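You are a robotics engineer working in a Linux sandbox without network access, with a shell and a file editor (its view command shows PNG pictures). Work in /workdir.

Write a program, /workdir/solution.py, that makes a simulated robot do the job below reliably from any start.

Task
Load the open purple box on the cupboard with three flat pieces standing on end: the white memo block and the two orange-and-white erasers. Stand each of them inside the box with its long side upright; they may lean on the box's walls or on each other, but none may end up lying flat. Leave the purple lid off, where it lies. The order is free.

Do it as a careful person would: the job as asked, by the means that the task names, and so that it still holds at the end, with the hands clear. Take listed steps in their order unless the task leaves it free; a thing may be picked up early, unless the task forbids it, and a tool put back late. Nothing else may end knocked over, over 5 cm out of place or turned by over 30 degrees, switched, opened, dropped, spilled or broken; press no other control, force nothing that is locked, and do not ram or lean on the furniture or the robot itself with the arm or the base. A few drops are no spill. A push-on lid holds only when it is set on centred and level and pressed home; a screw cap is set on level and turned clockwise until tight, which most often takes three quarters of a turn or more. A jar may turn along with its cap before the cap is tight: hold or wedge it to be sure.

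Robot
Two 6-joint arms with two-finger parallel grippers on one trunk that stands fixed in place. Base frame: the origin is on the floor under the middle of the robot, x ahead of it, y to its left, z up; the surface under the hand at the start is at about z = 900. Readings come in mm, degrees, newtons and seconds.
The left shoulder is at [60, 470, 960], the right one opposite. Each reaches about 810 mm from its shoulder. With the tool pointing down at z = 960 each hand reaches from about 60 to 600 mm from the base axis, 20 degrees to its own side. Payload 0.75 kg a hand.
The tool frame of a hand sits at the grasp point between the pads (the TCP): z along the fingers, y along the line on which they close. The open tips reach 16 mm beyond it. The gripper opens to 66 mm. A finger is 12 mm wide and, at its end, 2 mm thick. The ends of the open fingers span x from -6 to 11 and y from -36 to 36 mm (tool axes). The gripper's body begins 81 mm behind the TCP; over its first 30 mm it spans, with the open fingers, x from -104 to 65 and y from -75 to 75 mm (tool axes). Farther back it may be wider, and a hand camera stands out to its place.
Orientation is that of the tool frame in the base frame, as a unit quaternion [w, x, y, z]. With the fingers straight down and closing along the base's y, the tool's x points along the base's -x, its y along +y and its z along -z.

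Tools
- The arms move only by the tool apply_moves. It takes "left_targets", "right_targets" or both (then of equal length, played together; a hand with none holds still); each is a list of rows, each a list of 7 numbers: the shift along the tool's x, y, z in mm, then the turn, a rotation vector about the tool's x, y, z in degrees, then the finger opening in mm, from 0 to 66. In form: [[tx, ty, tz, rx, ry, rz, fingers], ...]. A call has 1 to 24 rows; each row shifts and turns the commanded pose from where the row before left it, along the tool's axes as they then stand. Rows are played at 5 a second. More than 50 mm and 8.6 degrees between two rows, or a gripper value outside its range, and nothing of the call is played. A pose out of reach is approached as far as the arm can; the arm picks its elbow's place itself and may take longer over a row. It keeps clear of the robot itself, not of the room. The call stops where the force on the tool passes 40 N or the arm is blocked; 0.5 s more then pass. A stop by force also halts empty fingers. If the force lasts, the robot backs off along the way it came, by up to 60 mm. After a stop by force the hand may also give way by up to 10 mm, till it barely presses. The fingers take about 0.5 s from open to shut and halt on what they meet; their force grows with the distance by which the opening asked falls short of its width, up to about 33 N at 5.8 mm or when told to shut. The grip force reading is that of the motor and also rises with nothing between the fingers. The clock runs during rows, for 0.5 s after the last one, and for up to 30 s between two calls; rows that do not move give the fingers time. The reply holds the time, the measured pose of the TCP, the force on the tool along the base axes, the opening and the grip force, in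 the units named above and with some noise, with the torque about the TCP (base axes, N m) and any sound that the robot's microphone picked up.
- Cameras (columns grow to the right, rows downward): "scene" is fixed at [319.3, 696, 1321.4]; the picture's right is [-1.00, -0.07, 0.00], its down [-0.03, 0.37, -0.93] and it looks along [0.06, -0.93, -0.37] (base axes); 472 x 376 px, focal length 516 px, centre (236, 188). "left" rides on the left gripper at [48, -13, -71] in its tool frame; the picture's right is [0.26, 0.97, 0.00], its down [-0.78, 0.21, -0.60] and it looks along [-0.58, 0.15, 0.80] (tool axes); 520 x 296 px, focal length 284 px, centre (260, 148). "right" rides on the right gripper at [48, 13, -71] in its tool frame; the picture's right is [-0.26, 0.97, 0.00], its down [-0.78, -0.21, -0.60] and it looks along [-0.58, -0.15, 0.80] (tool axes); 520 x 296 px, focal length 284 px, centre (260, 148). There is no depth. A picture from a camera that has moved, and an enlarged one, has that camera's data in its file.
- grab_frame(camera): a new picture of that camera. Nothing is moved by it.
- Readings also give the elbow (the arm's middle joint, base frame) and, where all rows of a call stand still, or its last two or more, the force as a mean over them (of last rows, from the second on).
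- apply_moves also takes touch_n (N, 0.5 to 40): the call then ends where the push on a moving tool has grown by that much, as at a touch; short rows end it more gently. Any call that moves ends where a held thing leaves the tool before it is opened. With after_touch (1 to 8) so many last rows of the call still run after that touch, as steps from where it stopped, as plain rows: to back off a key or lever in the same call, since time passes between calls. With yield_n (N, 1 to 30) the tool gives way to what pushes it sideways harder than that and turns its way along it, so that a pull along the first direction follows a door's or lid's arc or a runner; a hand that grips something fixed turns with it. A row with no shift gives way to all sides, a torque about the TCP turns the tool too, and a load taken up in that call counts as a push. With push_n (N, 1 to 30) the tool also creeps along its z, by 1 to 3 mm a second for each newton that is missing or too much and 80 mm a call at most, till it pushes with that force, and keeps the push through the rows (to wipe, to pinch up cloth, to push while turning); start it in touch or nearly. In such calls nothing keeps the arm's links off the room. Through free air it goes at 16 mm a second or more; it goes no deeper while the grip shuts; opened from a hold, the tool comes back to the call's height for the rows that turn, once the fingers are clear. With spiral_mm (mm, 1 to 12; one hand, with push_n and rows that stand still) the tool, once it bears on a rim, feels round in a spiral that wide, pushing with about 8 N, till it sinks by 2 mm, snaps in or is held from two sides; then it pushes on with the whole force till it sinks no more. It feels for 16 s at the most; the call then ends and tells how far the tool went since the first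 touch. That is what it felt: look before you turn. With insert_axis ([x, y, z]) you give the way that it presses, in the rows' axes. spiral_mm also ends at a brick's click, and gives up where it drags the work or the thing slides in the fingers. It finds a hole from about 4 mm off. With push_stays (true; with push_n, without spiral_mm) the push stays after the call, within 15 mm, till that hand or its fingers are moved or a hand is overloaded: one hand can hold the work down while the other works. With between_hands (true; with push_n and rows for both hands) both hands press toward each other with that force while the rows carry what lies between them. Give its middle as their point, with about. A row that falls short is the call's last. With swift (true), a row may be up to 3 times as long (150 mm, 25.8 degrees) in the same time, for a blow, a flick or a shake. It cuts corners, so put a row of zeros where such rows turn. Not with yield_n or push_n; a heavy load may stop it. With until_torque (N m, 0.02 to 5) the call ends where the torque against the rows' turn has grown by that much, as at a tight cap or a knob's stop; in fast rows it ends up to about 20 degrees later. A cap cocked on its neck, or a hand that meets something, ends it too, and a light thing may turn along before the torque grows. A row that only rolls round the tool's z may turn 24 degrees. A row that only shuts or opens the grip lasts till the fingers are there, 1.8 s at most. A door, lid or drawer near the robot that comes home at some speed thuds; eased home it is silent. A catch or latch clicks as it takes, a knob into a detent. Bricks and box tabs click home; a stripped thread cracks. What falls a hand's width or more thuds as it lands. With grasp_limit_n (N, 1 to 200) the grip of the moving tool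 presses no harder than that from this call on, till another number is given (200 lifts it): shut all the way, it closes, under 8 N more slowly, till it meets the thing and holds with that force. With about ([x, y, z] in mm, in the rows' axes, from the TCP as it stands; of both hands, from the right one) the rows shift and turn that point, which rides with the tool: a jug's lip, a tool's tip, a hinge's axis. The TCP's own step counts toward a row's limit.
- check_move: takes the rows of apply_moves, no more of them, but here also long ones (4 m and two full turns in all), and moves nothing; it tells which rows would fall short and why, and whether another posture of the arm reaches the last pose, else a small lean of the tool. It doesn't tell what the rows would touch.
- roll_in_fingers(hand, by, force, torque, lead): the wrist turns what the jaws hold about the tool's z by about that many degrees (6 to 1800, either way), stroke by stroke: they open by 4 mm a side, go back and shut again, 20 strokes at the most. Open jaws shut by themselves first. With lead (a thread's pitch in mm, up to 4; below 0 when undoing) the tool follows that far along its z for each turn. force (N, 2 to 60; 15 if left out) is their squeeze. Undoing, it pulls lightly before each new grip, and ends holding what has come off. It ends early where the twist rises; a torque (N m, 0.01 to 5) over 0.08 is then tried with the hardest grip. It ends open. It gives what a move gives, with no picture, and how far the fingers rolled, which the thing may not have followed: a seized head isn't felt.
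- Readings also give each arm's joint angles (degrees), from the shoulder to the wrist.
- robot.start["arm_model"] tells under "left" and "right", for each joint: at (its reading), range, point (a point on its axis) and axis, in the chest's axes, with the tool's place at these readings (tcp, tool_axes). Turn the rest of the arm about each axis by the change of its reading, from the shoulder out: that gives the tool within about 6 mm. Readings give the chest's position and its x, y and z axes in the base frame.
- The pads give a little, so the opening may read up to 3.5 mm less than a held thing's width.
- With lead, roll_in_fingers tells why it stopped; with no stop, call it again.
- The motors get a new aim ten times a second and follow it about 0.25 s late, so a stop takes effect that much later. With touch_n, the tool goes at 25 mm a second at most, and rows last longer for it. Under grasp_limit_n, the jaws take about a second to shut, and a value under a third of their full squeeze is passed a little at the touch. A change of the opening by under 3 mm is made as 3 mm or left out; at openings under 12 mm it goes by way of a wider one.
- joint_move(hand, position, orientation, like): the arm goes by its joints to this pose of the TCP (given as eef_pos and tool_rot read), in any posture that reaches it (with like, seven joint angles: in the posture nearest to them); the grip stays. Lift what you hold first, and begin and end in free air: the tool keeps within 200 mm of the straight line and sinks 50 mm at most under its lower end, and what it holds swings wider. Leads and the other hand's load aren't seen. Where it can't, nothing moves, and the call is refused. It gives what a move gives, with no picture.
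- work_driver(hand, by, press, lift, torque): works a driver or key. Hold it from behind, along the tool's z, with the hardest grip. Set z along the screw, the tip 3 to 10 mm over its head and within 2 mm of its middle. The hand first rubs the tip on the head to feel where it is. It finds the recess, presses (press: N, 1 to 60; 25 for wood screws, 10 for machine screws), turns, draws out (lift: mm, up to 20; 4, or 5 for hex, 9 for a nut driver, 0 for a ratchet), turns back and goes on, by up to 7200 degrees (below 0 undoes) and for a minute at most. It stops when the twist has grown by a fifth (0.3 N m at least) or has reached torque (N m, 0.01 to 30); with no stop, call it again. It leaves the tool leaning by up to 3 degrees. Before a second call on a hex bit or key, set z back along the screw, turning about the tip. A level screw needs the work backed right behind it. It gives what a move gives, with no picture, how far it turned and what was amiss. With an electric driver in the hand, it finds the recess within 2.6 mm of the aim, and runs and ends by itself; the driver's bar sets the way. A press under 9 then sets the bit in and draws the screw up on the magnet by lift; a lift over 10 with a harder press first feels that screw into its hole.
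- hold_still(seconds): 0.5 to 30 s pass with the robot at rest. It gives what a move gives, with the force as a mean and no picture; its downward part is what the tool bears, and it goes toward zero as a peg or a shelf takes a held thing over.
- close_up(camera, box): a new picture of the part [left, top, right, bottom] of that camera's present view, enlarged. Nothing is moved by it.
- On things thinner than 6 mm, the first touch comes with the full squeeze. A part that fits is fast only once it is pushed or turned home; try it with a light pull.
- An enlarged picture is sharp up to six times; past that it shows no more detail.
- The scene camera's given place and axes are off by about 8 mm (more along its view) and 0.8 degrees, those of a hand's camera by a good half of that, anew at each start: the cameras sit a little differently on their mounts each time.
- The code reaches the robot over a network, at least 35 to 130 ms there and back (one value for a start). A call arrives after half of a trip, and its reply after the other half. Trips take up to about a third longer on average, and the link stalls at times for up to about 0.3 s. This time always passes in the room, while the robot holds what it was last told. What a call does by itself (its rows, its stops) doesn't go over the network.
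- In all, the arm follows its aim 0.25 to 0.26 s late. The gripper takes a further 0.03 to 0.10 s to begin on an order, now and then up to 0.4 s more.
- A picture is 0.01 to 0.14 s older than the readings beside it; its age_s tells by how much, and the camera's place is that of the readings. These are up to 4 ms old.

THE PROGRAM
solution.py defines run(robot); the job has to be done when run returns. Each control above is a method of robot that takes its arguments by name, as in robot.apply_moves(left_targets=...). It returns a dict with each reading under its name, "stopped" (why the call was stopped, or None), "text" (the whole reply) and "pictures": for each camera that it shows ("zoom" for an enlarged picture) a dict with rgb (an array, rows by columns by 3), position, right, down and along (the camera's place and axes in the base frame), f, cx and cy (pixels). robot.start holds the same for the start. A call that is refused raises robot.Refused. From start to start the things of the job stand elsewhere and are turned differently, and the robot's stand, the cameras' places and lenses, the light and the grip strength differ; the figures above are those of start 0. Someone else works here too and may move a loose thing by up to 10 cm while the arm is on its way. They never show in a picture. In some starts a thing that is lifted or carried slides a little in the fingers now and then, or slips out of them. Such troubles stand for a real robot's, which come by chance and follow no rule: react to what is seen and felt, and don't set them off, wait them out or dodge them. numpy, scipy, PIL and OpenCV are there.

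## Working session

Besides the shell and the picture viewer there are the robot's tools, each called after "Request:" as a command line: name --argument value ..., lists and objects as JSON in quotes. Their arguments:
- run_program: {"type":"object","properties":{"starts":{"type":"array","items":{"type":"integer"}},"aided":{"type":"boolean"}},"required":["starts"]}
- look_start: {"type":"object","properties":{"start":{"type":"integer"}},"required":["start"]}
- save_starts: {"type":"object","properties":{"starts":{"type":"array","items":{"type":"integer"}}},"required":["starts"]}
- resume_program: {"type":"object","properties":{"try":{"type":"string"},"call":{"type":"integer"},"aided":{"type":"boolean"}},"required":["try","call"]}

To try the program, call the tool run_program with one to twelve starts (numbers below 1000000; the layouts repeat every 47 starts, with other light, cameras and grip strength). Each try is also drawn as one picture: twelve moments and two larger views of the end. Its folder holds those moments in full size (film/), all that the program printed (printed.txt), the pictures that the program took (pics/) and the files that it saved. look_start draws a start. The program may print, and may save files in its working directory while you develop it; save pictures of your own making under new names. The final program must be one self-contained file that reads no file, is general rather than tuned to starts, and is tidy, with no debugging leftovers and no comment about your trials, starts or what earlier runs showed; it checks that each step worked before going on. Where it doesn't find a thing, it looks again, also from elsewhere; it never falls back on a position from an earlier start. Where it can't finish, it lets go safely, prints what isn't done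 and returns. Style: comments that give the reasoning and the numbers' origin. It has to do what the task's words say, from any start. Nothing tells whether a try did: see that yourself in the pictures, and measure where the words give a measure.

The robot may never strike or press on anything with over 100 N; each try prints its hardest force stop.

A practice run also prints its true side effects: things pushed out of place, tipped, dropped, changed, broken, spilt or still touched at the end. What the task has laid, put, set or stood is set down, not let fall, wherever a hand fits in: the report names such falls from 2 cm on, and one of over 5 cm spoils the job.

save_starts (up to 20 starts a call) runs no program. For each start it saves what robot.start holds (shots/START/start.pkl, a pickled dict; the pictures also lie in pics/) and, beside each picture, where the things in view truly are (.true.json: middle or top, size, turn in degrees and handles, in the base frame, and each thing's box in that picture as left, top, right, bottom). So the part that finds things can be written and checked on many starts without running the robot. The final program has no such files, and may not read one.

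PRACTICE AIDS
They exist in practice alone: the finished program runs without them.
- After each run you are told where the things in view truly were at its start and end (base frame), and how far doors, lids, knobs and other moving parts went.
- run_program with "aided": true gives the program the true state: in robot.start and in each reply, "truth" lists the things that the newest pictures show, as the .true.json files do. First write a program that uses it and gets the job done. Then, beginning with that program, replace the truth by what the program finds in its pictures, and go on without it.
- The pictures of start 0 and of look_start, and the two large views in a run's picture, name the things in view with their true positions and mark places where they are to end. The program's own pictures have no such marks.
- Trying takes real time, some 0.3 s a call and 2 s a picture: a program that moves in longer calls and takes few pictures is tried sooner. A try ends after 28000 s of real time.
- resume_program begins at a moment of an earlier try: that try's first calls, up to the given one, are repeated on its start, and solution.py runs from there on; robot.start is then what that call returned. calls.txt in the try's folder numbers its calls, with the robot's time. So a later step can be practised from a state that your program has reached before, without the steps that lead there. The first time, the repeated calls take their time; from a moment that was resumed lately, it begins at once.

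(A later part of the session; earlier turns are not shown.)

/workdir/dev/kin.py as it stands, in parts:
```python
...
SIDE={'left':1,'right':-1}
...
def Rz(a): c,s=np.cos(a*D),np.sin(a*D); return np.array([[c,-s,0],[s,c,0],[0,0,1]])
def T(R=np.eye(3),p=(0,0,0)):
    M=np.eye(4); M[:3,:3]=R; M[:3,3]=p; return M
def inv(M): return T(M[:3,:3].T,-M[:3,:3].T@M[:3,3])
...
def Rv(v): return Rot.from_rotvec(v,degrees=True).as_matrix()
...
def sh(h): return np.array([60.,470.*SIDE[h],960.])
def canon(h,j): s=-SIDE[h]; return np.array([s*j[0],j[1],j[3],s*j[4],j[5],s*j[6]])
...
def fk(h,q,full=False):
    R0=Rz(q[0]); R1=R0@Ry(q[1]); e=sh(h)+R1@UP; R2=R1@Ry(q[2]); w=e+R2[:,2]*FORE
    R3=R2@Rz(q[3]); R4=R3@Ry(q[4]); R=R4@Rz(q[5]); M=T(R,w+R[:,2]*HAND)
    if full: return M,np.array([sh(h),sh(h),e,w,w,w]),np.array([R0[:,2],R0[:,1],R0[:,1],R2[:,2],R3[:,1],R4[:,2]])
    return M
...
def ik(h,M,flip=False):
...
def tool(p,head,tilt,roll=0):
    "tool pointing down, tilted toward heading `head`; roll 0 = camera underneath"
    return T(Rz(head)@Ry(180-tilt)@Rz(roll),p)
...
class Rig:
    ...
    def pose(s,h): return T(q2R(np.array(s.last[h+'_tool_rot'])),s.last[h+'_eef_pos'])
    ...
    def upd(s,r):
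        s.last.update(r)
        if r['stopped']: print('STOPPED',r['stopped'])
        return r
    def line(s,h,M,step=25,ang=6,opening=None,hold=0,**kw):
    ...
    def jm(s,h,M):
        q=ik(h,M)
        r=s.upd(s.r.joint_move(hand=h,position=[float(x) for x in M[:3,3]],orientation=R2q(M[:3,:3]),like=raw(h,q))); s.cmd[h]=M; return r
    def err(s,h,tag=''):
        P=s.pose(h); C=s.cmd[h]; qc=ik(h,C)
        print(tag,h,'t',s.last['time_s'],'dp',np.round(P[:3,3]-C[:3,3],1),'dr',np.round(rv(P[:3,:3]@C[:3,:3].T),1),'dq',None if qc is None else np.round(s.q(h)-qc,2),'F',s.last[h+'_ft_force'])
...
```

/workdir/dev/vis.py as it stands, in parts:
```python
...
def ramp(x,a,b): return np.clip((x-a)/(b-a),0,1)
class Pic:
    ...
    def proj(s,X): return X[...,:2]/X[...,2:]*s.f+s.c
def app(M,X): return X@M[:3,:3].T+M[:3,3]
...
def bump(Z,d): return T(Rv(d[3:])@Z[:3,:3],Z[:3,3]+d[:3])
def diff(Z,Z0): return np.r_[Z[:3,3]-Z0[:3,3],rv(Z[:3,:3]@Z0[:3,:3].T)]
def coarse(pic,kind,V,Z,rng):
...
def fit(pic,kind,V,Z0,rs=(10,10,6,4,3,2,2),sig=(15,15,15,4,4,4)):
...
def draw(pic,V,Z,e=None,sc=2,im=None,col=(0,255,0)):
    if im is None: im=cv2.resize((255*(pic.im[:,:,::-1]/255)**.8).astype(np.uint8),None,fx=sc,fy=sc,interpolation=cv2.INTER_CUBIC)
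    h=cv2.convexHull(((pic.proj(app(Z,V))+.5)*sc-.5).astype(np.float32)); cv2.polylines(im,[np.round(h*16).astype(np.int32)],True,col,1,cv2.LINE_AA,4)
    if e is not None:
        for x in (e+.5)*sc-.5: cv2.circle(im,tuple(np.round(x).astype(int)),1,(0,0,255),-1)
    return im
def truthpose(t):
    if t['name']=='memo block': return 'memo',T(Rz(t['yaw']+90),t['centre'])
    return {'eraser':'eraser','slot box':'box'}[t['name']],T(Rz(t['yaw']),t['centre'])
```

```bash
cd /workdir/dev && cat >> vis.py <<'EOF'
def nominal(h):
    s=SIDE[h]; R=np.array([[.2566*s,.9665,0],[-.7754,.2059*s,-.597],[-.577,.1532*s,.8022]]).T; U,_,V=np.linalg.svd(R); return T(U@V,[48.1,-12.9*s,-71.4])
def finger(sg,o):
    return np.array([(x,sg*(o/2+y),z) for z,xs,ys in[(16,(-1.05,8.9),(0,1.8)),(-30,(-17.2,18.1),(4.3,21.9)),(-50,(-24.2,22.1),(6.2,30.6))] for x in xs for y in ys])
def hide(pic,mount,o):
    m=np.zeros((pic.H,pic.W),np.uint8); Z=inv(mount)
    for sg in(-1,1):
        cv2.fillConvexPoly(m,cv2.convexHull(np.round(pic.proj(app(Z,finger(sg,o)))).astype(np.int32)),1)
    pic.dark=cv2.dilate(m,np.ones((5,5),np.uint8)).astype(np.float32)
    lit=ramp(pic.v,.15,.28)
    pic.white=(ramp(pic.b-pic.a,-.5,-.2)*ramp(pic.a+pic.b,.45,.2)*lit).astype(np.float32)
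    pic.score.update(memo=pic.white,eraser=np.minimum(pic.white+pic.orange,1))
def sdist(u,e):
    A=cv2.convexHull(u.astype(np.float32),returnPoints=False).ravel(); A=u[A]; d=np.roll(A,-1,0)-A; n=np.c_[d[:,1],-d[:,0]]/np.linalg.norm(d,axis=1)[:,None]
    if np.sum(n*(A-A.mean(0)))<0: n=-n
    return (e@n.T-(n*A).sum(1)).max(1)
EOF
cat > fit2.py <<'EOF'
from vis import *
import sys,glob
mounts=pickle.load(open('mounts.pkl','rb'))
FN={'memo':memo,'box':box,'eraser':eraser}
PP={'memo':np.array([82,58,14.]),'box':np.array([100,102,59,100,102,7,3.]),'eraser':np.array([62,21.4,11.4,1.8,22,12,1,-29,11.])}
SG={'memo':np.array([.001,1,1.]),'box':np.array([.001,1,1,2,2,3,2.]),'eraser':np.array([.001,1,1,1,1,1,.5,1,2])}
runs=sys.argv[1:]
for rnd in range(3):
  out=[]; acc={k:[np.diag(1/SG[k]**2),np.zeros(len(SG[k]))] for k in PP}
  for run in runs:
    L=pickle.load(open(f'../runs/{run}/log.pkl','rb')); ims=[]
    for l in L:
        if l['tag']=='fingers' or l['cam']=='scene': continue
        kind,O=truthpose(l['tag']); V=FN[kind](PP[kind]); h=l['cam']
        if l['zoom'] is None:
            pic=Pic(l['pic']); cast=pic.cast; hide(pic,mounts[run,h],66)
            Tt=pic.C@inv(nominal(h)); hd=np.arctan2(*(Tt[:3,3]-sh(h))[1::-1])/D; Tt[:3,:3]=Rv(Rz(hd)@[0,3,0])@Tt[:3,:3]
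            Z,sc=coarse(pic,kind,V,inv(Tt@mounts[run,h])@O,40)
        else:
            pic=Pic(l['pic'],cast); hide(pic,mounts[run,h],66); Z=last
        f=fit(pic,kind,V,Z,sig=(10,10,10,2,2,2))
        if f is None: print('fail'); last=Z; continue
        last=f['Z']; Tr=pic.C@inv(nominal(h)); Tt=O@inv(f['Z'])@inv(mounts[run,h]); E=diff(Tt,Tr)
        if l['zoom'] is not None:
            ims.append(draw(pic,V,f['Z'],f['e'],1)[:296,:472])
            if f['frac']>.5:
                R=lambda d,p: sdist(pic.proj(app(bump(f['Z'],d),FN[kind](p))),f['e']); r0=R(np.zeros(6),PP[kind]); w=1/(1+(r0/.7)**2)
                Jm=np.array([(R(1e-2*e,PP[kind])-r0)/1e-2 for e in np.eye(6)]).T; Jp=np.array([(R(np.zeros(6),PP[kind]+1e-2*e)-r0)/1e-2 for e in np.eye(len(PP[kind]))]).T
                A=Jm.T@(Jm*w[:,None])+np.eye(6)*.01; B=Jm.T@(Jp*w[:,None]); acc[kind][0]+=Jp.T@(Jp*w[:,None])-B.T@np.linalg.solve(A,B); acc[kind][1]+=-Jp.T@(w*r0)+B.T@np.linalg.solve(A,Jm.T@(w*r0))
            if rnd==2: print(run,h,kind,'frac %.2f rms %.2f'%(f['frac'],f['rms']),np.round(E,1),np.round(canon(h,l['state'][h+'_joint angles'])))
        out.append(dict(run=run,cam=h,kind=kind,O=O,C=pic.C,zoom=l['zoom'] is not None,state=l['state'],cmd=l['cmd'],fit=f,Tr=Tr,Tt=Tt))
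    ims=ims[:24]; cv2.imwrite(f'../pics/fit_{run}.png',np.vstack([np.hstack(ims[i:i+4]) for i in range(0,24,4)]))
  for k in PP: PP[k]=PP[k]+np.linalg.solve(*acc[k]); print(k,np.round(PP[k],2))
pickle.dump(out,open('fits.pkl','wb'))
EOF
python3 fit2.py 004_start0 004_start11 004_start13 > fit2.txt; grep -v eraser.frac fit2.txt
```

```text
memo [82.   57.91 14.2 ]
box [100.   101.87  58.31  99.85 101.94   7.47   3.96]
eraser [ 62.    21.66  11.25   1.71  22.33  12.01   0.79 -29.15  -0.22]
memo [82.   57.89 14.24]
box [100.   101.82  57.98  99.79 101.94   7.65   4.17]
eraser [ 62.    21.55  10.97   1.54  22.4   11.9    0.55 -29.29   0.16]
004_start0 left box frac 0.69 rms 0.39 [10.6  9.5  7.  -3.5  4.3  1.3] [ -37.   36.   58.  -48.   41. -122.]
004_start0 left memo frac 0.97 rms 0.24 [ 7.8  7.6  8.7 -4.1  3.6  1.6] [ -27.   33.   59.  -45.   72. -109.]
004_start0 left memo frac 0.97 rms 0.22 [ 9.1  7.3  8.3 -3.8  3.1  2.8] [ -30.   22.   88.  -55.   44. -103.]
004_start0 left memo frac 0.94 rms 0.33 [11.9 10.3 12.1 -4.3  2.9  2. ] [-18.  25.  79. -66.  68. -86.]
004_start0 left memo frac 0.99 rms 0.17 [ 0.4  4.3 -3.6 -1.6  3.8  2.3] [-67.  35.  52.  24.  84. -68.]
004_start0 left memo frac 0.99 rms 0.20 [-1.4  3.1 -0.2 -2.   3.8  1.9] [-59.  24.  60.   9.  86. -34.]
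004_start0 left memo frac 0.99 rms 0.20 [-0.9  3.5 -0.1 -2.3  3.7  2.1] [-56.  28.  59.   8.  81. -32.]
004_start0 left memo frac 1.00 rms 0.22 [-1.   3.5 -0.  -2.3  3.7  2. ] [-57.  27.  60.   8.  83. -32.]
004_start0 left memo frac 0.99 rms 0.19 [-0.9  2.9  0.9 -2.6  3.6  2.6] [-52.  18.  78.   3.  68.  -9.]
004_start0 left box frac 0.72 rms 0.29 [ 2.4  4.3  4.9 -3.   3.4  0.6] [-42.  50.  27. -18.  78.  35.]
004_start0 left memo frac 0.97 rms 0.22 [-1.   2.6  4.6 -3.2  2.9  1.7] [-37.  33.  50. -10.  92.  54.]
004_start0 left memo frac 0.97 rms 0.19 [-1.6  3.9  3.3 -3.   2.7  0.9] [-39.  44.  26.  -7. 107.  57.]
004_start0 left memo frac 1.00 rms 0.20 [  6.2  15.8 -10.7  -2.7   3.1   4. ] [-68.   4. 110.  76.  46.  82.]
004_start0 left memo frac 0.99 rms 0.21 [  4.1  14.9 -10.5  -2.8   3.2   3.8] [-66.  16.  94.  63.  53.  90.]
004_start0 left memo frac 0.99 rms 0.20 [  1.9  12.5 -10.   -3.    3.6   3.1] [-64.  15.  85.  48.  58. 108.]
004_start0 left memo frac 1.00 rms 0.13 [ 6.6 13.8 -5.5 -2.9  2.9  4.2] [-54.   4. 110.  62.  22. 108.]
004_start0 left memo frac 0.99 rms 0.19 [ 1.5 11.4 -8.9 -3.   3.2  3.3] [-60.  15.  86.  43.  52. 115.]
004_start0 left memo frac 1.00 rms 0.16 [ 2.6 11.6 -7.9 -3.1  3.2  3.3] [-57.   2. 101.  43.  37. 125.]
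004_start0 left box frac 0.48 rms 0.19 [ 5.5  8.9 -7.2 -2.5  4.1  1.1] [-59.  51.  28.  32.  62. 138.]
004_start0 right memo frac 1.00 rms 0.15 [ -0.9 -10.7  -0.9   4.3   3.9  -1.8] [  58.   22.   84.  -41.   38. -123.]
004_start0 right memo frac 1.00 rms 0.16 [ -2.4 -10.8  -5.1   4.    4.4  -1.3] [  64.   21.   80.  -47.   53. -112.]
004_start0 right box frac 0.63 rms 0.28 [-4.2  2.3 -7.5  0.5  3.8 -2. ] [  53.   11.   88.  -47.   56. -111.]
004_start0 right box frac 0.61 rms 0.30 [-4.9  3.1 -7.2 -0.4  3.4 -2.5] [  52.   10.   92.  -49.   52. -110.]
004_start0 right memo frac 0.50 rms 0.12 [ 0.4 -3.9 15.3  5.8  0.8 -1.3] [ 24.  48.  31.  34. 100. -85.]
004_start0 right box frac 0.78 rms 0.36 [-1.4  0.7  6.5  5.7  1.  -2. ] [ 29.  31.  57.  10.  85. -47.]
004_start0 right memo frac 0.95 rms 0.23 [-2.3 -1.1  9.5  5.3  2.6 -1. ] [ 44.  23.  64.   8.  80. -29.]
004_start0 right box frac 0.90 rms 0.34 [-0.  -1.   7.9  4.9  1.2 -3.7] [ 32.   4. 101.  11.  48. -22.]
004_start0 right box frac 0.94 rms 0.28 [-4.8  1.1  4.3  5.4  1.7 -1.2] [37. 12. 72.  2. 82. -6.]
004_start0 right box frac 0.92 rms 0.21 [-5.3 -0.8  2.9  5.5  1.7 -0.1] [ 40.  26.  47.  -0. 100.   4.]
004_start0 right box frac 1.00 rms 0.27 [-4.3 -1.1  2.2  5.2  2.4 -2.1] [45. 12. 84. -8. 64. 21.]
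004_start0 right box frac 0.89 rms 0.30 [-6.5 -2.2 -3.2  4.3  3.3 -1.2] [ 58.  20.  70. -22.  79.  59.]
004_start0 right box frac 0.84 rms 0.22 [-5.2 -2.4 -2.6  4.2  3.7 -0.5] [ 59.  31.  51. -24.  90.  68.]
004_start0 right box frac 0.80 rms 0.31 [  7.5 -13.9  17.6   3.8  -0.4  -4.9] [ 9. 11. 97. 70. 56. 86.]
004_start0 right box frac 0.85 rms 0.37 [  7.8 -15.1  14.8   5.9   0.2  -3.9] [10. 20. 79. 60. 67. 94.]
004_start0 right box frac 0.81 rms 0.36 [  7.4 -13.1  16.7   5.1   0.   -4. ] [10. 18. 82. 59. 64. 97.]
004_start0 right box frac 0.87 rms 0.28 [  5.5 -15.7  11.2   4.5   0.2  -4.8] [ 18.   1. 108.  63.  33. 103.]
004_start0 right memo frac 0.98 rms 0.23 [  8.4 -10.4  12.3   5.1   2.8  -2.8] [ 40.  21.  81.  32.  38. 137.]
004_start0 right box frac 0.93 rms 0.28 [  2.  -11.1   8.9   6.    0.7  -3.1] [ 27.  10.  88.  24.  41. 147.]
004_start11 left box frac 0.54 rms 0.34 [-2.6 -3.1 -7.8  3.  -2.4 -2.3] [ -36.   36.   53.  -27.   49. -143.]
004_start11 left box frac 0.52 rms 0.33 [-2.2 -2.4 -8.3  2.8 -2.6 -2. ] [ -35.   43.   40.  -30.   59. -138.]
004_start11 left box frac 0.49 rms 0.31 [-1.3 -3.3 -8.1  3.4 -2.2 -1.9] [ -32.   50.   28.  -35.   67. -133.]
004_start11 left box frac 0.57 rms 0.31 [-3.  -6.6 -6.7  4.  -2.  -2.7] [ -32.   27.   68.  -41.   42. -129.]
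004_start11 left memo frac 0.82 rms 0.29 [-1.   0.  -8.7  1.5 -0.4 -3.4] [ -14.   16.   86.  -46.   55. -108.]
004_start11 left memo frac 0.73 rms 0.26 [-5.4 -7.9 -8.   3.2 -1.4 -3. ] [ -1.  18.  89. -67.  70. -81.]
004_start11 left memo frac 0.76 rms 0.29 [-6.8 -9.1 -6.   3.  -1.7 -3.5] [ -9.  11. 110. -82.  45. -73.]
004_start11 left memo frac 1.00 rms 0.29 [ 2.1 -0.7  2.2  2.8 -1.6 -2. ] [-56.  22.  68.  23.  82. -70.]
004_start11 left box frac 0.96 rms 0.34 [ 1.4 -1.5 -0.5  2.9 -2.  -1.4] [-60.  35.  47.  18.  77. -38.]
004_start11 left box frac 0.94 rms 0.36 [ 1.3 -1.  -1.4  2.9 -2.  -1.4] [-57.  39.  41.  14.  77. -32.]
004_start11 left memo frac 0.92 rms 0.34 [ 2.1  1.9 -0.2  2.2 -0.1 -2.6] [-30.  28.  58.  -2.  92.  28.]
004_start11 left memo frac 0.84 rms 0.30 [ 5.7  6.1  0.6  1.3  0.9 -2.7] [-29.  25.  53.  -2.  99.  37.]
004_start11 left box frac 0.74 rms 0.42 [-0.9 -1.5 -5.2  2.7 -1.4 -2.4] [-37.  35.  54. -19.  67.  40.]
004_start11 left memo frac 0.84 rms 0.34 [-2.1 -1.5 -4.5  3.2 -1.1 -2.6] [-18.   4.  94. -17.  69.  48.]
004_start11 left memo frac 0.81 rms 0.32 [-2.6 -1.8 -4.1  3.2 -1.2 -2.2] [-18.   6.  85. -15.  76.  51.]
004_start11 left memo frac 0.73 rms 0.31 [-1.1 -0.9 -1.3  3.1 -0.9 -1.9] [-24.  28.  53.  -7.  96.  60.]
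004_start11 left memo frac 0.70 rms 0.22 [-0.3 -0.9 -2.4  2.8 -0.6 -1.9] [-22.  36.  43.  -8. 100.  76.]
004_start11 left box frac 0.81 rms 0.38 [-1.9 -5.9  0.2  3.2 -3.  -1.4] [-57.  27.  80.  67.  33. 100.]
004_start11 left box frac 0.99 rms 0.28 [-0.8 -3.2  3.6  3.  -2.2 -1.1] [-63.  32.  63.  57.  58. 106.]
004_start11 left box frac 0.87 rms 0.31 [ 0.3 -2.8  3.   3.2 -1.7 -1.3] [-60.  36.  57.  49.  56. 114.]
004_start11 left memo frac 0.92 rms 0.40 [10.1  3.3  9.6  2.7  2.2 -3.2] [-38.  -8. 117.  44.  23. 128.]
004_start11 right box frac 1.00 rms 0.18 [ 1.9 -0.4  0.   1.6  0.8 -2.6] [  45.   14.   74.  -21.   50. -150.]
004_start11 right box frac 0.94 rms 0.17 [ 1.3  0.1 -0.4  1.7  0.8 -2.2] [  46.   16.   80.  -27.   40. -144.]
004_start11 right memo frac 0.97 rms 0.25 [ 1.1 -0.8  0.6  2.3  1.3 -2. ] [  59.   48.   40.  -32.   45. -141.]
004_start11 right box frac 0.91 rms 0.22 [ 1.5  0.7  1.9  1.8 -0.7 -2.5] [  54.   31.   60.  -41.   66. -117.]
004_start11 right box frac 0.97 rms 0.24 [ 1.1  1.6  1.4  2.6 -0.8 -1.5] [ 62.  18.  86. -64.  59. -94.]
004_start11 right box frac 0.95 rms 0.33 [ 1.7  1.  -0.3 -1.4  0.4 -4.1] [ 32.  39.  35.  11.  96. -44.]
004_start11 right box frac 0.85 rms 0.34 [ 1.5  0.6 -0.6 -1.4  0.8 -3.4] [ 34.  32.  59.  12.  71. -32.]
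004_start11 right box frac 0.91 rms 0.32 [ 1.7  0.3 -1.3 -0.6  0.2 -3.5] [40. 23. 68.  4. 70. -9.]
004_start11 right box frac 0.91 rms 0.28 [ 1.8  0.2 -1.1 -0.6  0.2 -3.8] [40. 30. 57.  2. 74. -7.]
004_start11 right box frac 0.95 rms 0.39 [ 1.2  1.3 -1.1 -0.1  0.5 -3.4] [43.  6. 94. -1. 51.  1.]
004_start11 right box frac 0.77 rms 0.26 [ 2.7 -0.5 -0.   0.1 -0.2 -3.7] [48. 38. 47. -8. 81. 24.]
004_start11 right box frac 0.91 rms 0.32 [ 2.7  0.6  1.7  0.8 -0.5 -3.2] [ 58.  30.  65. -26.  68.  55.]
004_start11 right box frac 0.72 rms 0.26 [-1.3  1.5 -3.8 -0.1  2.9 -1.3] [22. 23. 84. 62. 44. 99.]
004_start11 right box frac 0.73 rms 0.31 [-1.6  1.5 -3.6  0.2  2.5 -1.5] [ 26.  22.  86.  58.  37. 106.]
004_start11 right box frac 1.00 rms 0.22 [ 0.9  0.9 -1.8  0.1  1.8 -2.6] [ 31.  19.  66.  18.  53. 155.]
004_start13 left box frac 0.63 rms 0.40 [ 7.   9.3 11.7 -5.9  6.2  5.1] [ -35.   30.   62.  -29.   46. -140.]
004_start13 left box frac 0.71 rms 0.44 [ 4.6 10.7 12.4 -6.5  5.7  4.7] [ -33.   37.   51.  -32.   55. -134.]
004_start13 left box frac 0.71 rms 0.30 [ 6.4  8.1 16.5 -4.7  6.7  3.7] [ -30.   46.   32.  -36.   70. -129.]
004_start13 left memo frac 0.93 rms 0.28 [ 6.3 15.6 10.9 -8.   3.9  6. ] [ -15.   27.   74.  -50.   50. -112.]
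004_start13 left box frac 0.63 rms 0.40 [13.6 14.5 13.3 -6.1  6.9  5.4] [ -30.   26.   79.  -58.   37. -110.]
004_start13 left memo frac 0.86 rms 0.27 [ 5.9 15.4 14.  -7.4  4.   5.1] [  -9.   30.   66.  -57.   64. -101.]
004_start13 left memo frac 0.88 rms 0.28 [11.  18.8 11.5 -7.1  4.2  6.6] [-13.  26.  90. -76.  42. -84.]
004_start13 left memo frac 0.97 rms 0.29 [-2.8  6.8 -4.6 -6.3  4.1  6.7] [-53.  21.  80.  28.  61. -58.]
004_start13 left box frac 0.95 rms 0.34 [-1.3  4.4 -0.5 -5.2  5.2  5.6] [-56.  33.  53.  15.  72. -33.]
004_start13 left memo frac 0.99 rms 0.21 [-2.1  2.4  0.6 -5.6  3.5  4.8] [-44.  36.  37.   9.  95. -32.]
004_start13 left box frac 0.97 rms 0.28 [-0.8  3.8  3.  -5.1  5.2  5. ] [-50.  36.  44.   5.  80. -14.]
004_start13 left box frac 0.92 rms 0.28 [-1.1  3.4  3.6 -4.9  4.9  5.2] [-49.  34.  46.   2.  82.  -6.]
004_start13 left memo frac 0.93 rms 0.26 [-1.7  2.7  3.7 -6.   3.5  5.8] [-34.  33.  51.   0.  84.   0.]
004_start13 left box frac 0.84 rms 0.29 [-1.1  2.9  5.6 -4.6  4.6  4.7] [-44.  40.  32.  -3.  92.   9.]
004_start13 left box frac 0.67 rms 0.34 [ 1.8  4.4  7.  -6.   4.6  6. ] [-35.  30.  63. -20.  64.  41.]
004_start13 left memo frac 0.92 rms 0.30 [-0.4  1.6  7.9 -6.2  3.   6.5] [-21.  21.  70. -16.  74.  43.]
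004_start13 left memo frac 0.91 rms 0.30 [-1.4  1.2  7.5 -6.   2.8  5.7] [-21.  25.  58. -14.  84.  46.]
004_start13 left box frac 0.53 rms 0.31 [ 5.7 18.1 -7.1 -6.9  5.4  6. ] [-56.  26.  86.  70.  34.  96.]
004_start13 left box frac 0.91 rms 0.26 [  4.   14.5 -10.8  -6.7   5.4   4.6] [-62.  28.  70.  58.  57. 103.]
004_start13 left box frac 0.76 rms 0.24 [ 3.2 13.9 -9.2 -6.9  5.3  4.8] [-59.  32.  65.  51.  54. 110.]
004_start13 left box frac 0.99 rms 0.25 [  2.8  10.2 -10.1  -6.4   5.1   3.8] [-62.  35.  49.  48.  72. 114.]
004_start13 left box frac 0.50 rms 0.29 [ 4.4 12.8 -0.2 -6.1  5.2  5.6] [-49.  29.  72.  27.  34. 146.]
004_start13 right box frac 0.75 rms 0.30 [  7.7 -12.3  -5.1  -1.5   2.4  -1. ] [  50.   26.   72.  -33.   45. -133.]
004_start13 right box frac 0.93 rms 0.29 [  9.5 -14.5  -6.3  -1.1   1.6  -1.7] [  52.   10.   90.  -44.   36. -125.]
004_start13 right box frac 0.93 rms 0.26 [ 11.7 -15.3  -3.5  -1.2   1.7  -2.2] [  58.   11.   90.  -59.   46. -104.]
004_start13 right box frac 0.92 rms 0.42 [-0.3 -4.7 -3.   0.2  2.1  0.9] [ 33.  10.  88.  18.  56. -36.]
004_start13 right box frac 0.91 rms 0.43 [ 1.3 -5.5 -3.3 -0.5  2.1  0.6] [ 38.  15.  84.  10.  52. -20.]
004_start13 right box frac 0.95 rms 0.27 [ 1.9 -7.7 -1.9 -0.7  2.5  0.9] [42. 19. 70.  3. 67. -8.]
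004_start13 right box frac 0.98 rms 0.23 [ 2.  -8.8 -0.4 -0.6  2.7  1.4] [43. 32. 42.  2. 93. -6.]
004_start13 right box frac 0.91 rms 0.33 [ 2.5 -7.9 -2.9 -1.3  2.4  0.6] [45.  8. 90. -0. 52.  1.]
004_start13 right box frac 0.99 rms 0.32 [ 2.7 -8.9 -1.7 -1.1  2.7  0.7] [48. 18. 70. -4. 70. 10.]
004_start13 right box frac 0.85 rms 0.33 [ 5.  -9.9 -3.4 -1.6  2.5 -0.3] [ 56.  32.  58. -21.  71.  46.]
004_start13 right box frac 0.88 rms 0.38 [  4.8 -10.8  -2.8  -1.7   2.4  -0.1] [ 63.  43.  35. -27.  89.  61.]
004_start13 right box frac 0.86 rms 0.42 [ 6.9 -1.   6.   0.5  2.   3. ] [19. 23. 78. 66. 54. 94.]
004_start13 right box frac 0.83 rms 0.35 [ 3.2 -2.7 -1.2  1.7  0.9  2.5] [ 29.  15.  94.  64.  28. 105.]
004_start13 right box frac 0.76 rms 0.39 [ 2.3 -2.9 -0.6  1.6  0.8  2.4] [ 29.  22.  86.  59.  33. 107.]
004_start13 right memo frac 0.97 rms 0.26 [ 4.2 -6.3 -4.5  0.4  1.4  2.8] [ 33.  45.  42.  43.  45. 130.]
memo [82.   57.89 14.26]
box [100.   101.82  57.89  99.75 101.94   7.71   4.26]
eraser [ 62.    21.49  10.75   1.42  22.35  11.69   0.23 -29.42   0.48]
```

```bash
cd /workdir/dev && cat > emod.py <<'EOF'
from vis import *
from scipy.optimize import least_squares
import sys
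F=[f for f in pickle.load(open('fits.pkl','rb')) if f['zoom'] and f['kind']!='eraser' and f['fit']['frac']>.45]
mounts=pickle.load(open('mounts.pkl','rb'))
def grav(h,q):
    M,P,A=fk(h,q,True); e=P[2]; w=P[3]; f=(w-e)/300
    ms=[(.8,sh(h)+(e-sh(h))*.7,1),(.32,e+f*100,2),(.41,e+f*250,3),(.12,w+M[:3,2]*47,4),(.42,app(M,np.array([-34,0,-106.])),5),(.17,app(M,np.array([0,0,-45.])),5)]
    t=np.zeros(6)
    for m,c,l in ms:
        for j in range(l+1): t[j]+=np.cross((c-P[j])/1000,[0,0,-9.81*m])@A[j]
    return t
names={'off':6,'tool':3,'toolr':3,'base':6,'flex':6,'bg':6,'bm':6,'scale':6}
sig={'off':2,'tool':10,'toolr':2,'base':[8,8,8,1,1,1],'flex':[1,1,1,3,3,3],'bg':1,'bm':1,'scale':.02}
def true(h,f,p):
    q=f['q']+p['off']+p['flex']*f['g']+p['bg']*np.tanh(f['g']/.05)+p['bm']*f['s']+p['scale']*(f['q']-[0,25,65,0,60,0])
    M=fk(h,q)@T(Rv(p['toolr']),p['tool']); B=T(np.eye(3),sh(h))
    return B@T(Rv(p['base'][3:]),p['base'][:3])@inv(B)@M
for f in F:
    h=f['cam']; f['q']=ik(h,f['Tr']); f['g']=grav(h,f['q']); f['s']=np.tanh((f['q']-ik(h,f['cmd'][h]))/.1)
    w,V=np.linalg.eigh(f['fit']['L']); Cv=V@np.diag(1/np.maximum(w,1e-4))@V.T+np.diag([.3,.3,.5,.2,.2,.2])**2; f['W']=np.linalg.cholesky(np.linalg.inv(Cv)).T
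for use in [['off'],['off','tool'],['off','tool','flex'],['off','flex','bg'],['off','tool','flex','bg'],['off','tool','flex','bm'],['off','tool','flex','scale'],['off','tool','flex','toolr'],['off','base','flex'],['off','tool','flex','base']]:
  print('==',use)
  for run in ['004_start0','004_start11','004_start13']:
    for h in SIDE:
        fs=[f for f in F if f['run']==run and f['cam']==h]
        def unpack(x):
            p={k:np.zeros(n) for k,n in names.items()}; i=6
            for k in use: p[k]=x[i:i+names[k]]*sig[k]; i+=names[k]
            return p
        def errs(x):
            p=unpack(x); out=[]
            for f in fs:
                o=x[:3] if f['kind']=='box' else x[3:6]
                out.append(diff(f['fit']['Z'],inv(true(h,f,p)@mounts[run,h])@bump(f['O'],np.array([o[0],o[1],0,0,0,o[2]])*.4)))
            return np.array(out)
        def r(x): return np.r_[np.concatenate([f['W']@e for f,e in zip(fs,errs(x))]),x]
        s=least_squares(r,np.zeros(6+sum(names[k] for k in use)),loss='soft_l1',f_scale=2,max_nfev=15); p=unpack(s.x)
        print(run[4:],h,'cost %.0f'%s.cost,np.round(np.sqrt((errs(s.x)**2).mean(0)),1),' '.join(k+str(np.round(p[k],2 if k!='scale' else 3)) for k in use))
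EOF
python3 emod.py
```

```text
== ['off']
start0 left cost 83 [0.3 0.4 0.8 0.3 0.8 0.1] off[ 1.63 -0.27  0.19 -4.11  0.48 -0.45]
start0 right cost 223 [0.6 0.7 1.1 0.4 1.4 0.2] off[-1.87 -0.72  0.63  5.39 -1.56 -0.29]
start11 left cost 135 [0.5 0.6 1.6 0.9 0.8 0.2] off[-0.82  0.31 -0.18  2.55  0.71  1.94]
start11 right cost 48 [0.1 0.4 0.5 0.3 0.3 0.2] off[ 0.22 -0.18  0.43 -1.22  0.    3.79]
start13 left cost 99 [0.4 0.5 0.7 0.5 0.3 0.2] off[ 2.11 -0.71  0.75 -5.6  -0.49 -4.27]
start13 right cost 90 [0.4 0.4 0.7 0.5 0.5 0.2] off[-0.94  0.08 -0.28  1.32  2.69 -1.24]
== ['off', 'tool']
start0 left cost 44 [0.2 0.2 0.7 0.4 0.3 0.1] off[ 1.6  -0.03 -0.1  -4.11  0.66 -1.22] tool[-0.84 -0.95 -0.93]
start0 right cost 212 [0.7 0.6 1.2 0.5 1.3 0.2] off[-1.8  -0.52  0.5   5.43 -1.36 -0.32] tool[ 0.03  0.03 -1.94]
start11 left cost 121 [0.5 0.5 1.6 0.9 0.8 0.2] off[-0.84  0.35 -0.27  2.55  0.8   1.84] tool[-0.6  -0.01 -0.03]
start11 right cost 35 [0.2 0.3 0.4 0.3 0.3 0.2] off[ 0.21 -0.06  0.21 -1.19  0.08  3.73] tool[-0.66 -0.27  0.42]
start13 left cost 82 [0.5 0.3 0.8 0.5 0.3 0.2] off[ 2.06 -0.49  0.55 -5.59 -0.32 -4.58] tool[ 0.07 -0.53 -1.89]
start13 right cost 63 [0.5 0.4 0.6 0.5 0.4 0.2] off[-0.95  0.   -0.33  1.3   2.62 -0.77] tool[-1.11  0.62  2.17]
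== ['off', 'tool', 'flex']
start0 left cost 45 [0.2 0.2 0.7 0.4 0.4 0.1] off[ 1.6  -0.06 -0.13 -4.1   0.66 -1.12] tool[-0.8  -0.84 -0.85] flex[ 0.   -0.    0.02  0.06  0.08  0.01]
start0 right cost 194 [0.6 0.7 1.  0.5 1.3 0.3] off[-1.8  -0.58  5.06  5.52 -1.43 -0.49] tool[ 0.15 -0.25 -2.13] flex[-0.   -0.04 -1.16  0.24  0.53 -0.66]
start11 left cost 115 [0.5 0.5 1.5 0.9 0.8 0.2] off[-0.81  0.1  -1.86  2.56  0.68  1.79] tool[-0.94  0.    1.45] flex[-0.    0.01  0.45  0.13  0.07  0.17]
start11 right cost 26 [0.2 0.2 0.4 0.3 0.3 0.2] off[ 0.21  0.32 -0.69 -1.2   0.17  3.73] tool[-0.76 -0.24  0.7 ] flex[ 0.   -0.04  0.19  0.24  0.06 -0.41]
start13 left cost 76 [0.4 0.3 0.7 0.5 0.3 0.2] off[ 2.06 -0.86  1.77 -5.58 -0.41 -4.58] tool[-0.17 -0.51 -0.89] flex[ 0.    0.02 -0.28  0.34  0.34  0.28]
start13 right cost 54 [0.4 0.3 0.7 0.5 0.4 0.3] off[-0.98  0.58 -3.08  1.31  2.83 -0.83] tool[-1.2   0.55  2.24] flex[ 0.   -0.05  0.63  0.18 -0.37  0.26]
== ['off', 'flex', 'bg']
start0 left cost 77 [0.3 0.3 0.8 0.3 0.7 0.1] off[ 1.62 -0.29 -0.46 -4.13  0.54 -0.48] flex[-0.    0.01  0.21  0.55 -0.4   0.16] bg[ 0.   -0.07 -0.11 -0.13  0.03  0.37]
start0 right cost 239 [1.3 0.9 1.3 0.5 1.4 0.2] off[-1.76 -1.68  1.8   5.43 -1.9  -0.32] flex[-0.    0.07 -0.14  1.05  0.36 -0.08] bg[-0.   -0.42  0.45 -0.05  0.22 -0.18]
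start11 left cost 127 [0.5 0.5 1.6 0.9 0.8 0.3] off[-0.79  0.32 -1.42  2.54  0.72  2.  ] flex[-0.    0.    0.4  -0.09  0.2   0.07] bg[ 0.    0.08 -0.35 -0.05 -0.14  0.16]
start11 right cost 42 [0.2 0.4 0.6 0.3 0.3 0.2] off[ 0.22  0.25 -0.66 -1.23  0.15  3.77] flex[-0.   -0.04  0.26  0.25 -0.26 -0.27] bg[-0.    0.06 -0.17 -0.01  0.03 -0.63]
start13 left cost 90 [0.6 0.3 0.7 0.5 0.4 0.2] off[ 2.07 -1.31  1.32 -5.61 -0.57 -4.29] flex[ 0.    0.08 -0.14  0.71  0.33  0.06] bg[ 0.   -0.33  0.33 -0.04  0.05  0.14]
start13 right cost 72 [0.5 0.3 0.9 0.6 0.5 0.3] off[-1.    0.96 -2.53  1.32  2.98 -1.25] flex[ 0.   -0.08  0.57 -0.17 -0.98  0.1 ] bg[ 0.    0.24 -0.62 -0.08  0.01  0.23]
== ['off', 'tool', 'flex', 'bg']
start0 left cost 43 [0.2 0.2 0.7 0.4 0.3 0.1] off[ 1.59  0.07 -0.34 -4.11  0.67 -1.24] tool[-0.82 -0.99 -1.  ] flex[ 0.   -0.01  0.08  0.03  0.03  0.06] bg[-0.    0.02 -0.09 -0.02 -0.02  0.14]
start0 right cost 229 [1.3 0.8 1.1 0.6 1.3 0.3] off[-1.77 -1.02  1.53  5.48 -1.55 -0.46] tool[ 0.53 -0.3  -3.11] flex[-0.    0.04 -0.18  0.64 -0.11 -0.08] bg[ 0.   -0.25  0.38 -0.14  0.12 -0.18]
start11 left cost 106 [0.4 0.4 1.6 0.9 0.8 0.2] off[-0.8   0.01 -0.87  2.5   0.68  1.86] tool[-1.06 -0.05  1.42] flex[-0.    0.02  0.26 -0.12  0.79  0.12] bg[ 0.    0.   -0.22  0.11 -0.15  0.27]
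start11 right cost 25 [0.1 0.2 0.4 0.3 0.3 0.2] off[ 0.22  0.26 -0.42 -1.23  0.25  3.77] tool[-0.81 -0.23  0.74] flex[ 0.   -0.04  0.13  0.21  0.3  -0.23] bg[ 0.    0.06 -0.1   0.01 -0.14 -0.53]
start13 left cost 83 [0.6 0.3 0.7 0.5 0.3 0.2] off[ 2.05 -0.73  1.09 -5.59 -0.4  -4.51] tool[-0.04 -0.44 -1.64] flex[-0.    0.03 -0.16  0.39  0.42  0.04] bg[ 0.   -0.18  0.27 -0.02  0.01  0.08]
start13 right cost 80 [0.6 0.4 0.7 0.6 0.7 0.3] off[-1.02  0.51 -0.82  1.29  2.59 -1.34] tool[-1.19 -0.22  2.59] flex[-0.   -0.05  0.06 -0.    0.07  0.02] bg[-0.    0.13 -0.2   0.04  0.17  0.04]
== ['off', 'tool', 'flex', 'bm']
start0 left cost 58 [0.2 0.2 0.7 0.3 0.6 0.1] off[ 1.62 -0.2  -0.04 -4.08  0.62 -0.85] tool[-0.7  -0.52 -0.47] flex[-0.    0.01  0.03  0.12  0.1  -0.  ] bm[-0.02 -0.04  0.   -0.01  0.01 -0.08]
start0 right cost 222 [1.2 0.9 1.1 0.6 1.3 0.3] off[-1.75 -1.14  1.64  5.5  -1.54 -0.41] tool[ 0.32  0.1  -3.04] flex[ 0.    0.07 -0.12  0.79  0.45 -0.1 ] bm[ 0.01 -0.32 -0.05 -0.2  -0.1  -0.03]
start11 left cost 109 [0.4 0.5 1.6 0.9 0.8 0.2] off[-0.82 -0.02 -1.56  2.57  0.72  1.84] tool[-1.04 -0.05  1.54] flex[-0.    0.01  0.37  0.15 -0.04  0.17] bm[-0.    0.14 -0.03  0.02  0.05  0.08]
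start11 right cost 26 [0.2 0.2 0.4 0.3 0.3 0.2] off[ 0.22 -0.09 -0.65 -1.23  0.17  3.7 ] tool[-0.77 -0.18  0.64] flex[ 0.   -0.04  0.17  0.23  0.1  -0.34] bm[ 0.    0.44 -0.01  0.    0.01 -0.07]
start13 left cost 79 [0.5 0.3 0.7 0.5 0.3 0.2] off[ 2.06 -0.74  1.3  -5.61 -0.43 -4.52] tool[-0.1  -0.39 -1.4 ] flex[-0.    0.02 -0.13  0.34  0.44  0.05] bm[-0.01 -0.18  0.01 -0.03 -0.02 -0.07]
start13 right cost 52 [0.3 0.2 0.7 0.5 0.4 0.3] off[-0.97  0.74 -2.86  1.27  2.8  -0.87] tool[-0.99  0.68  1.76] flex[-0.   -0.05  0.57  0.02 -0.44  0.19] bm[ 0.03 -0.05 -0.06 -0.01  0.02 -0.01]
== ['off', 'tool', 'flex', 'scale']
start0 left cost 42 [0.2 0.2 0.6 0.4 0.4 0.1] off[ 1.75  0.37 -0.44 -4.09  0.7  -1.17] tool[-0.89 -0.88 -0.04] flex[-0.   -0.08  0.14 -0.2  -0.11  0.09] scale[ 0.003  0.006 -0.001 -0.002 -0.001  0.   ]
start0 right cost 157 [0.5 0.6 0.9 0.6 1.3 0.3] off[-2.18 -0.01  1.54  5.41 -1.21 -0.46] tool[-0.15 -0.2   0.24] flex[ 0.   -0.22  0.03 -0.31 -0.17 -0.07] scale[ 0.01   0.009 -0.013 -0.01  -0.005  0.003]
start11 left cost 81 [0.3 0.3 1.3 0.9 0.8 0.2] off[-0.94 -0.07 -1.74  2.57  0.81  1.79] tool[-0.52 -0.21  0.72] flex[0.   0.09 0.28 0.2  0.34 0.08] scale[-0.003  0.004  0.01  -0.     0.003 -0.001]
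start11 right cost 23 [0.1 0.2 0.4 0.3 0.3 0.2] off[ 0.28 -0.21 -0.65 -1.22  0.25  3.75] tool[-0.85 -0.22  0.02] flex[-0.    0.06  0.1   0.41  0.3  -0.35] scale[-0.001 -0.004  0.006  0.002  0.004  0.   ]
start13 left cost 71 [0.4 0.3 0.6 0.5 0.3 0.2] off[ 1.95 -1.42  2.33 -5.58 -0.5  -4.56] tool[ 0.16 -0.62 -1.7 ] flex[ 0.    0.12 -0.45  0.16  0.41  0.68] scale[-0.003 -0.015 -0.006 -0.002 -0.004  0.002]
start13 right cost 52 [0.3 0.2 0.6 0.6 0.5 0.2] off[-0.81  0.48 -0.98  1.34  2.67 -1.14] tool[-0.75  0.11  0.38] flex[ 0.    0.02 -0.02  0.32  0.16  0.05] scale[-0.005 -0.002  0.004  0.005 -0.001 -0.002]
== ['off', 'tool', 'flex', 'toolr']
start0 left cost 49 [0.2 0.2 0.7 0.4 0.5 0.1] off[ 1.62 -0.11  0.   -4.11  0.66 -0.49] tool[-0.69 -0.99 -0.6 ] flex[ 0.    0.   -0.01  0.1   0.15  0.01] toolr[-0.14 -0.05 -0.49]
start0 right cost 244 [1.4 0.9 1.2 0.6 1.3 0.3] off[-1.79 -1.33  1.16  5.48 -1.45 -0.23] tool[ 0.9  -0.34 -2.99] flex[-0.    0.06 -0.    0.37  0.17 -0.07] toolr[-0.05 -0.19 -0.23]
start11 left cost 114 [0.5 0.5 1.5 0.9 0.8 0.2] off[-0.81  0.17 -1.81  2.56  0.69  0.91] tool[-0.74 -0.15  1.43] flex[0.   0.01 0.43 0.12 0.08 0.19] toolr[-0.07 -0.07  0.91]
start11 right cost 22 [0.1 0.2 0.4 0.3 0.2 0.1] off[ 0.2   0.32 -0.73 -1.19  0.18  1.82] tool[-0.89  0.13  0.75] flex[ 0.   -0.04  0.2   0.25  0.03 -0.29] toolr[0.22 0.06 1.82]
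start13 left cost 73 [0.4 0.3 0.6 0.5 0.3 0.2] off[ 2.06 -0.73  1.85 -5.58 -0.39 -2.3 ] tool[ 0.26 -0.45 -1.03] flex[ 0.    0.01 -0.31  0.27  0.33  0.27] toolr[ 0.03 -0.15 -2.3 ]
start13 right cost 71 [0.6 0.4 0.7 0.5 0.6 0.3] off[-1.02  0.72 -1.43  1.31  2.78 -0.62] tool[-1.12  0.38  2.46] flex[ 0.   -0.06  0.16  0.1  -0.01  0.04] toolr[ 0.17 -0.02 -0.62]
== ['off', 'base', 'flex']
start0 left cost 67 [0.3 0.3 0.9 0.3 0.6 0.1] off[ 1.07  0.27 -0.68 -4.03  0.53 -0.35] base[ 1.9   3.18 -1.1  -0.7  -0.08  0.26] flex[-0.    0.    0.21  0.16 -0.19 -0.23]
start0 right cost 136 [0.5 0.4 1.  0.4 1.4 0.1] off[-1.28 -0.19  0.32  5.33 -1.46 -0.27] base[-4.71 -6.11 -0.    0.26  0.23 -0.32] flex[ 0.   -0.03 -0.06 -0.07 -0.03 -0.04]
start11 left cost 89 [0.4 0.4 1.4 0.9 0.8 0.3] off[-0.64 -1.29  0.45  2.56  0.61  1.96] base[ 3.55 -3.03 -0.75  0.38  0.3  -0.16] flex[0.   0.07 0.02 0.2  0.26 0.38]
start11 right cost 26 [0.1 0.3 0.5 0.2 0.3 0.1] off[ 0.33 -0.77  0.23 -1.21  0.05  3.83] base[ 3.62  0.31  1.87 -0.54  0.39  0.08] flex[-0.   -0.01  0.11  0.23 -0.02 -0.18]
start13 left cost 68 [0.4 0.3 0.7 0.5 0.3 0.2] off[ 1.51 -0.72  0.07 -5.59 -0.41 -4.19] base[-1.25  3.84 -0.05 -0.16  0.17  0.38] flex[-0.    0.03  0.09  0.03 -0.15 -0.02]
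start13 right cost 32 [0.1 0.2 0.5 0.5 0.4 0.2] off[-0.18 -0.15 -1.26  1.25  2.8  -1.42] base[10.08 -3.83 -1.53  0.59  0.12 -0.05] flex[ 0.    0.03  0.35  0.16 -0.49  0.01]
== ['off', 'tool', 'flex', 'base']
start0 left cost 38 [0.1 0.2 0.8 0.3 0.4 0.1] off[ 1.05 -0.08 -0.2  -4.1   0.65 -1.02] tool[-0.77 -0.7  -0.83] flex[-0.    0.01  0.04 -0.01 -0.01 -0.  ] base[ 2.35  2.75 -1.87 -0.2  -0.05  0.26]
start0 right cost 120 [0.4 0.3 0.9 0.4 1.4 0.2] off[-1.35  0.17  0.99  5.37 -1.44 -0.41] tool[-0.6  -0.45  0.65] flex[-0.   -0.05 -0.3  -0.01  0.36 -0.2 ] base[-5.73 -6.22  0.41  0.33  0.15 -0.33]
start11 left cost 75 [0.3 0.3 1.4 0.9 0.8 0.2] off[-0.66 -1.02  0.59  2.57  0.82  1.57] tool[-0.31 -0.45 -1.33] flex[-0.    0.05 -0.08  0.01  0.2   0.34] base[ 3.8  -3.33 -3.17  0.46  0.13 -0.16]
start11 right cost 16 [0.1 0.2 0.5 0.2 0.2 0.1] off[ 0.28 -0.18 -0.15 -1.22  0.07  3.99] tool[-0.82  0.1   1.21] flex[-0.   -0.02  0.14  0.43  0.16 -0.16] base[ 2.2   0.14  2.97 -0.35  0.11  0.07]
start13 left cost 71 [0.4 0.3 0.6 0.5 0.3 0.3] off[ 1.49 -0.59  0.49 -5.59 -0.36 -4.54] tool[-0.33 -0.44 -0.44] flex[ 0.    0.01 -0.04  0.07  0.02 -0.01] base[-0.72  3.76 -0.43 -0.11  0.16  0.36]
start13 right cost 35 [0.2 0.2 0.5 0.5 0.4 0.2] off[-0.38 -0.08 -0.32  1.27  2.76 -1.24] tool[-0.62  0.12  0.43] flex[-0.    0.01  0.05  0.27  0.05  0.01] base[ 7.74 -1.74 -0.34  0.32  0.19 -0.1 ]
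```

```bash
cd /workdir && cat > solution.py <<'EOF'
import sys; sys.path.insert(0,'/workdir/dev')
from kin import *
def run(robot):
    g=Rig(robot); rec=[]; h='left'
    g.jm('right',tool([250,-420,1130],0,0))
    def note(tag): rec.append((tag,ik(h,g.cmd[h]),ik(h,g.pose(h)),g.last[h+'_ft_force'],g.last['time_s'])); g.err(h,tag)
    for name,M in [('near',tool([380,150,1010],-20,40)),('mid',tool([520,100,1030],-10,50,180)),('far',tool([640,60,1030],-20,55,180))]:
        g.jm(h,M); note(name+' jm')
        for d in [(0,0,-6),(0,0,6),(0,0,-6)]:
            for i in range(6):
                M=g.cmd[h].copy(); M[:3,3]+=d; g.line(h,M); note(name+str(d))
        for d in [(-5,4,0),(5,-4,0)]:
            for i in range(4):
                M=g.cmd[h].copy(); M[:3,3]+=d; g.line(h,M); note(name+str(d))
        for i in range(2): g.upd(robot.hold_still(seconds=3)); note(name+' hold')
    g.jm(h,tool([400,260,990],-20,30)); g.line(h,g.cmd[h],opening=22,hold=2); note('above')
    for tn,st in [(4,2),(4,1),(2,1)]:
        M=g.cmd[h].copy(); M[2,3]=945; g.line(h,M); note('pre')
        A=g.cmd[h]; d=A[:3,:3].T@[0,0,-st]
        for k in range(3):
            r=g.upd(robot.apply_moves(left_targets=[[*map(float,d),0,0,0,22]]*24,touch_n=tn)); print(r['text'][:700])
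            if r['stopped']: break
        g.line(h,g.cmd[h]); print('after zero row',g.last['left_eef_pos'],g.last['left_ft_force'])
        g.jm(h,tool([400,260,990],-20,30))
    pickle.dump(rec,open('rec.pkl','wb'))
EOF
```

```text
(no output)
```

Request:
run_program --starts '[0]'

```text
start 0: the program ran to its end; ended at 117 s after 102 calls; force stops 0; side effects: none; picture: runs/005_start0/film.png
truly, at the start (base frame, mm): memo block middle [479.0, 24.0, 907.0], turned 42.0 degrees; eraser middle [353.0, 144.0, 906.0], turned 24.0 degrees; eraser middle [429.0, -72.0, 906.0], turned 106.0 degrees; slot box middle [540.0, -116.0, 929.0], turned 82.0 degrees; slotted lid middle [580.0, -240.0, 904.0], turned 0.0 degrees; notebook middle [580.0, 330.0, 906.0], turned 90.0 degrees
truly, at the end (base frame, mm): memo block middle [479.0, 24.0, 907.0], turned 42.0 degrees; eraser middle [402.0, 72.0, 906.0], turned 24.0 degrees; notebook middle [580.0, 330.0, 906.0], turned 90.0 degrees; book middle [543.0, 476.0, 1017.0], turned -90.0 degrees; slot box middle [540.0, -116.0, 929.0], turned 82.0 degrees; slotted lid middle [580.0, -240.0, 904.0], turned 0.0 degrees
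127.4]
right_tool_rot: [-0.004, 0.003, 1.0, -0.003]
right_ft_force: [1.4, -0.4, 0.4]
right_moment: [-0.02, 0.03, 0.04]
right_opening: 66.1
right_finger_force: 0.1
right_joint angles: [15.0, -28.6, 0.0, 104.1, -0.3, 105.1, 15.2]
right_elbow: [-28.0, -494.1, 1251.9]
left joints allow a turn about the tool's z of: [200.0, -140.0]
chest position: [-0.1, -0.1, 959.9]

after zero row [399.0, 260.7, 920.7] [5.1, -0.9, -1.5]
pre left t 104.7 dp [-1.2  0.9  0.2] dr [0.2 0.2 0. ] dq [ 0.05 -0.15  0.13 -0.12  0.28  0.25] F [0.8, -1.2, 6.9]
STOPPED stopped in row 24 (left hand): the force on the tool changed by as much as was asked; the commanded pose now lies on the row's line, as far along as the tool got
time_s: 110.5
left_eef_pos: [400.0, 260.6, 920.8]
left_tool_rot: [0.254, 0.167, 0.952, -0.043]
left_ft_force: [0.5, 0.3, -2.5]
left_moment: [-0.22, -0.41, -0.12]
left_opening: 22.0
left_finger_force: 0.4
left_joint angles: [35.5, -1.2, 0.0, 125.0, -16.6, 28.3, 28.3]
left_elbow: [103.9, 439.1, 1261.0]
right_eef_pos: [250.6, -419.9, 1127.4]
right_tool_rot: [-0.004, 0.003, 1.0, -0.003]
right_ft_force: [0.5, 0.4, -0.2]
right_moment: [0.0, 0.03, -0.01]
right_opening: 66.1
right_finger_force: 0.1
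right_joint angles: [15.0, -28.6, 0.0, 104.1, -0.3, 105.1, 15.2]
right_elbow: [-28.0, -494.1, 1251.9]
left joints allow a turn about the tool's z of: [200.0, -140.0]
chest position: [-0.1, -0.1, 959.9]
ch
after zero row [398.9, 261.0, 920.6] [-0.3, 1.6, -2.8]
pre left t 113.4 dp [-0.7  0.6 -0.6] dr [0.1 0.4 0.3] dq [-0.05  0.15 -0.17 -0.12  0.58 -0.15] F [0.8, 0.1, 6.4]
STOPPED stopped in row 6 (left hand): the force on the tool changed by as much as was asked; the commanded pose now lies on the row's line, as far along as the tool got
time_s: 115.2
left_eef_pos: [398.3, 260.3, 938.5]
left_tool_rot: [0.248, 0.167, 0.953, -0.043]
left_ft_force: [-1.8, 0.7, -2.8]
left_moment: [-0.21, -0.32, -0.1]
left_opening: 22.0
left_finger_force: 0.0
left_joint angles: [35.6, -3.1, 0.0, 123.0, -14.2, 32.6, 25.8]
left_elbow: [95.0, 445.2, 1263.0]
right_eef_pos: [250.6, -419.9, 1127.5]
right_tool_rot: [-0.004, 0.003, 1.0, -0.003]
right_ft_force: [0.7, -0.1, 0.2]
right_moment: [-0.01, -0.01, 0.01]
right_opening: 66.1
right_finger_force: 0.0
right_joint angles: [15.0, -28.6, 0.0, 104.1, -0.3, 105.1, 15.1]
right_elbow: [-28.0, -494.1, 1251.9]
left joints allow a turn about the tool's z of: [200.0, -150.0]
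chest position: [-0.1, -0.1, 959.9]
c
after zero row [398.2, 260.2, 938.5] [-0.6, -0.9, -2.6]
```

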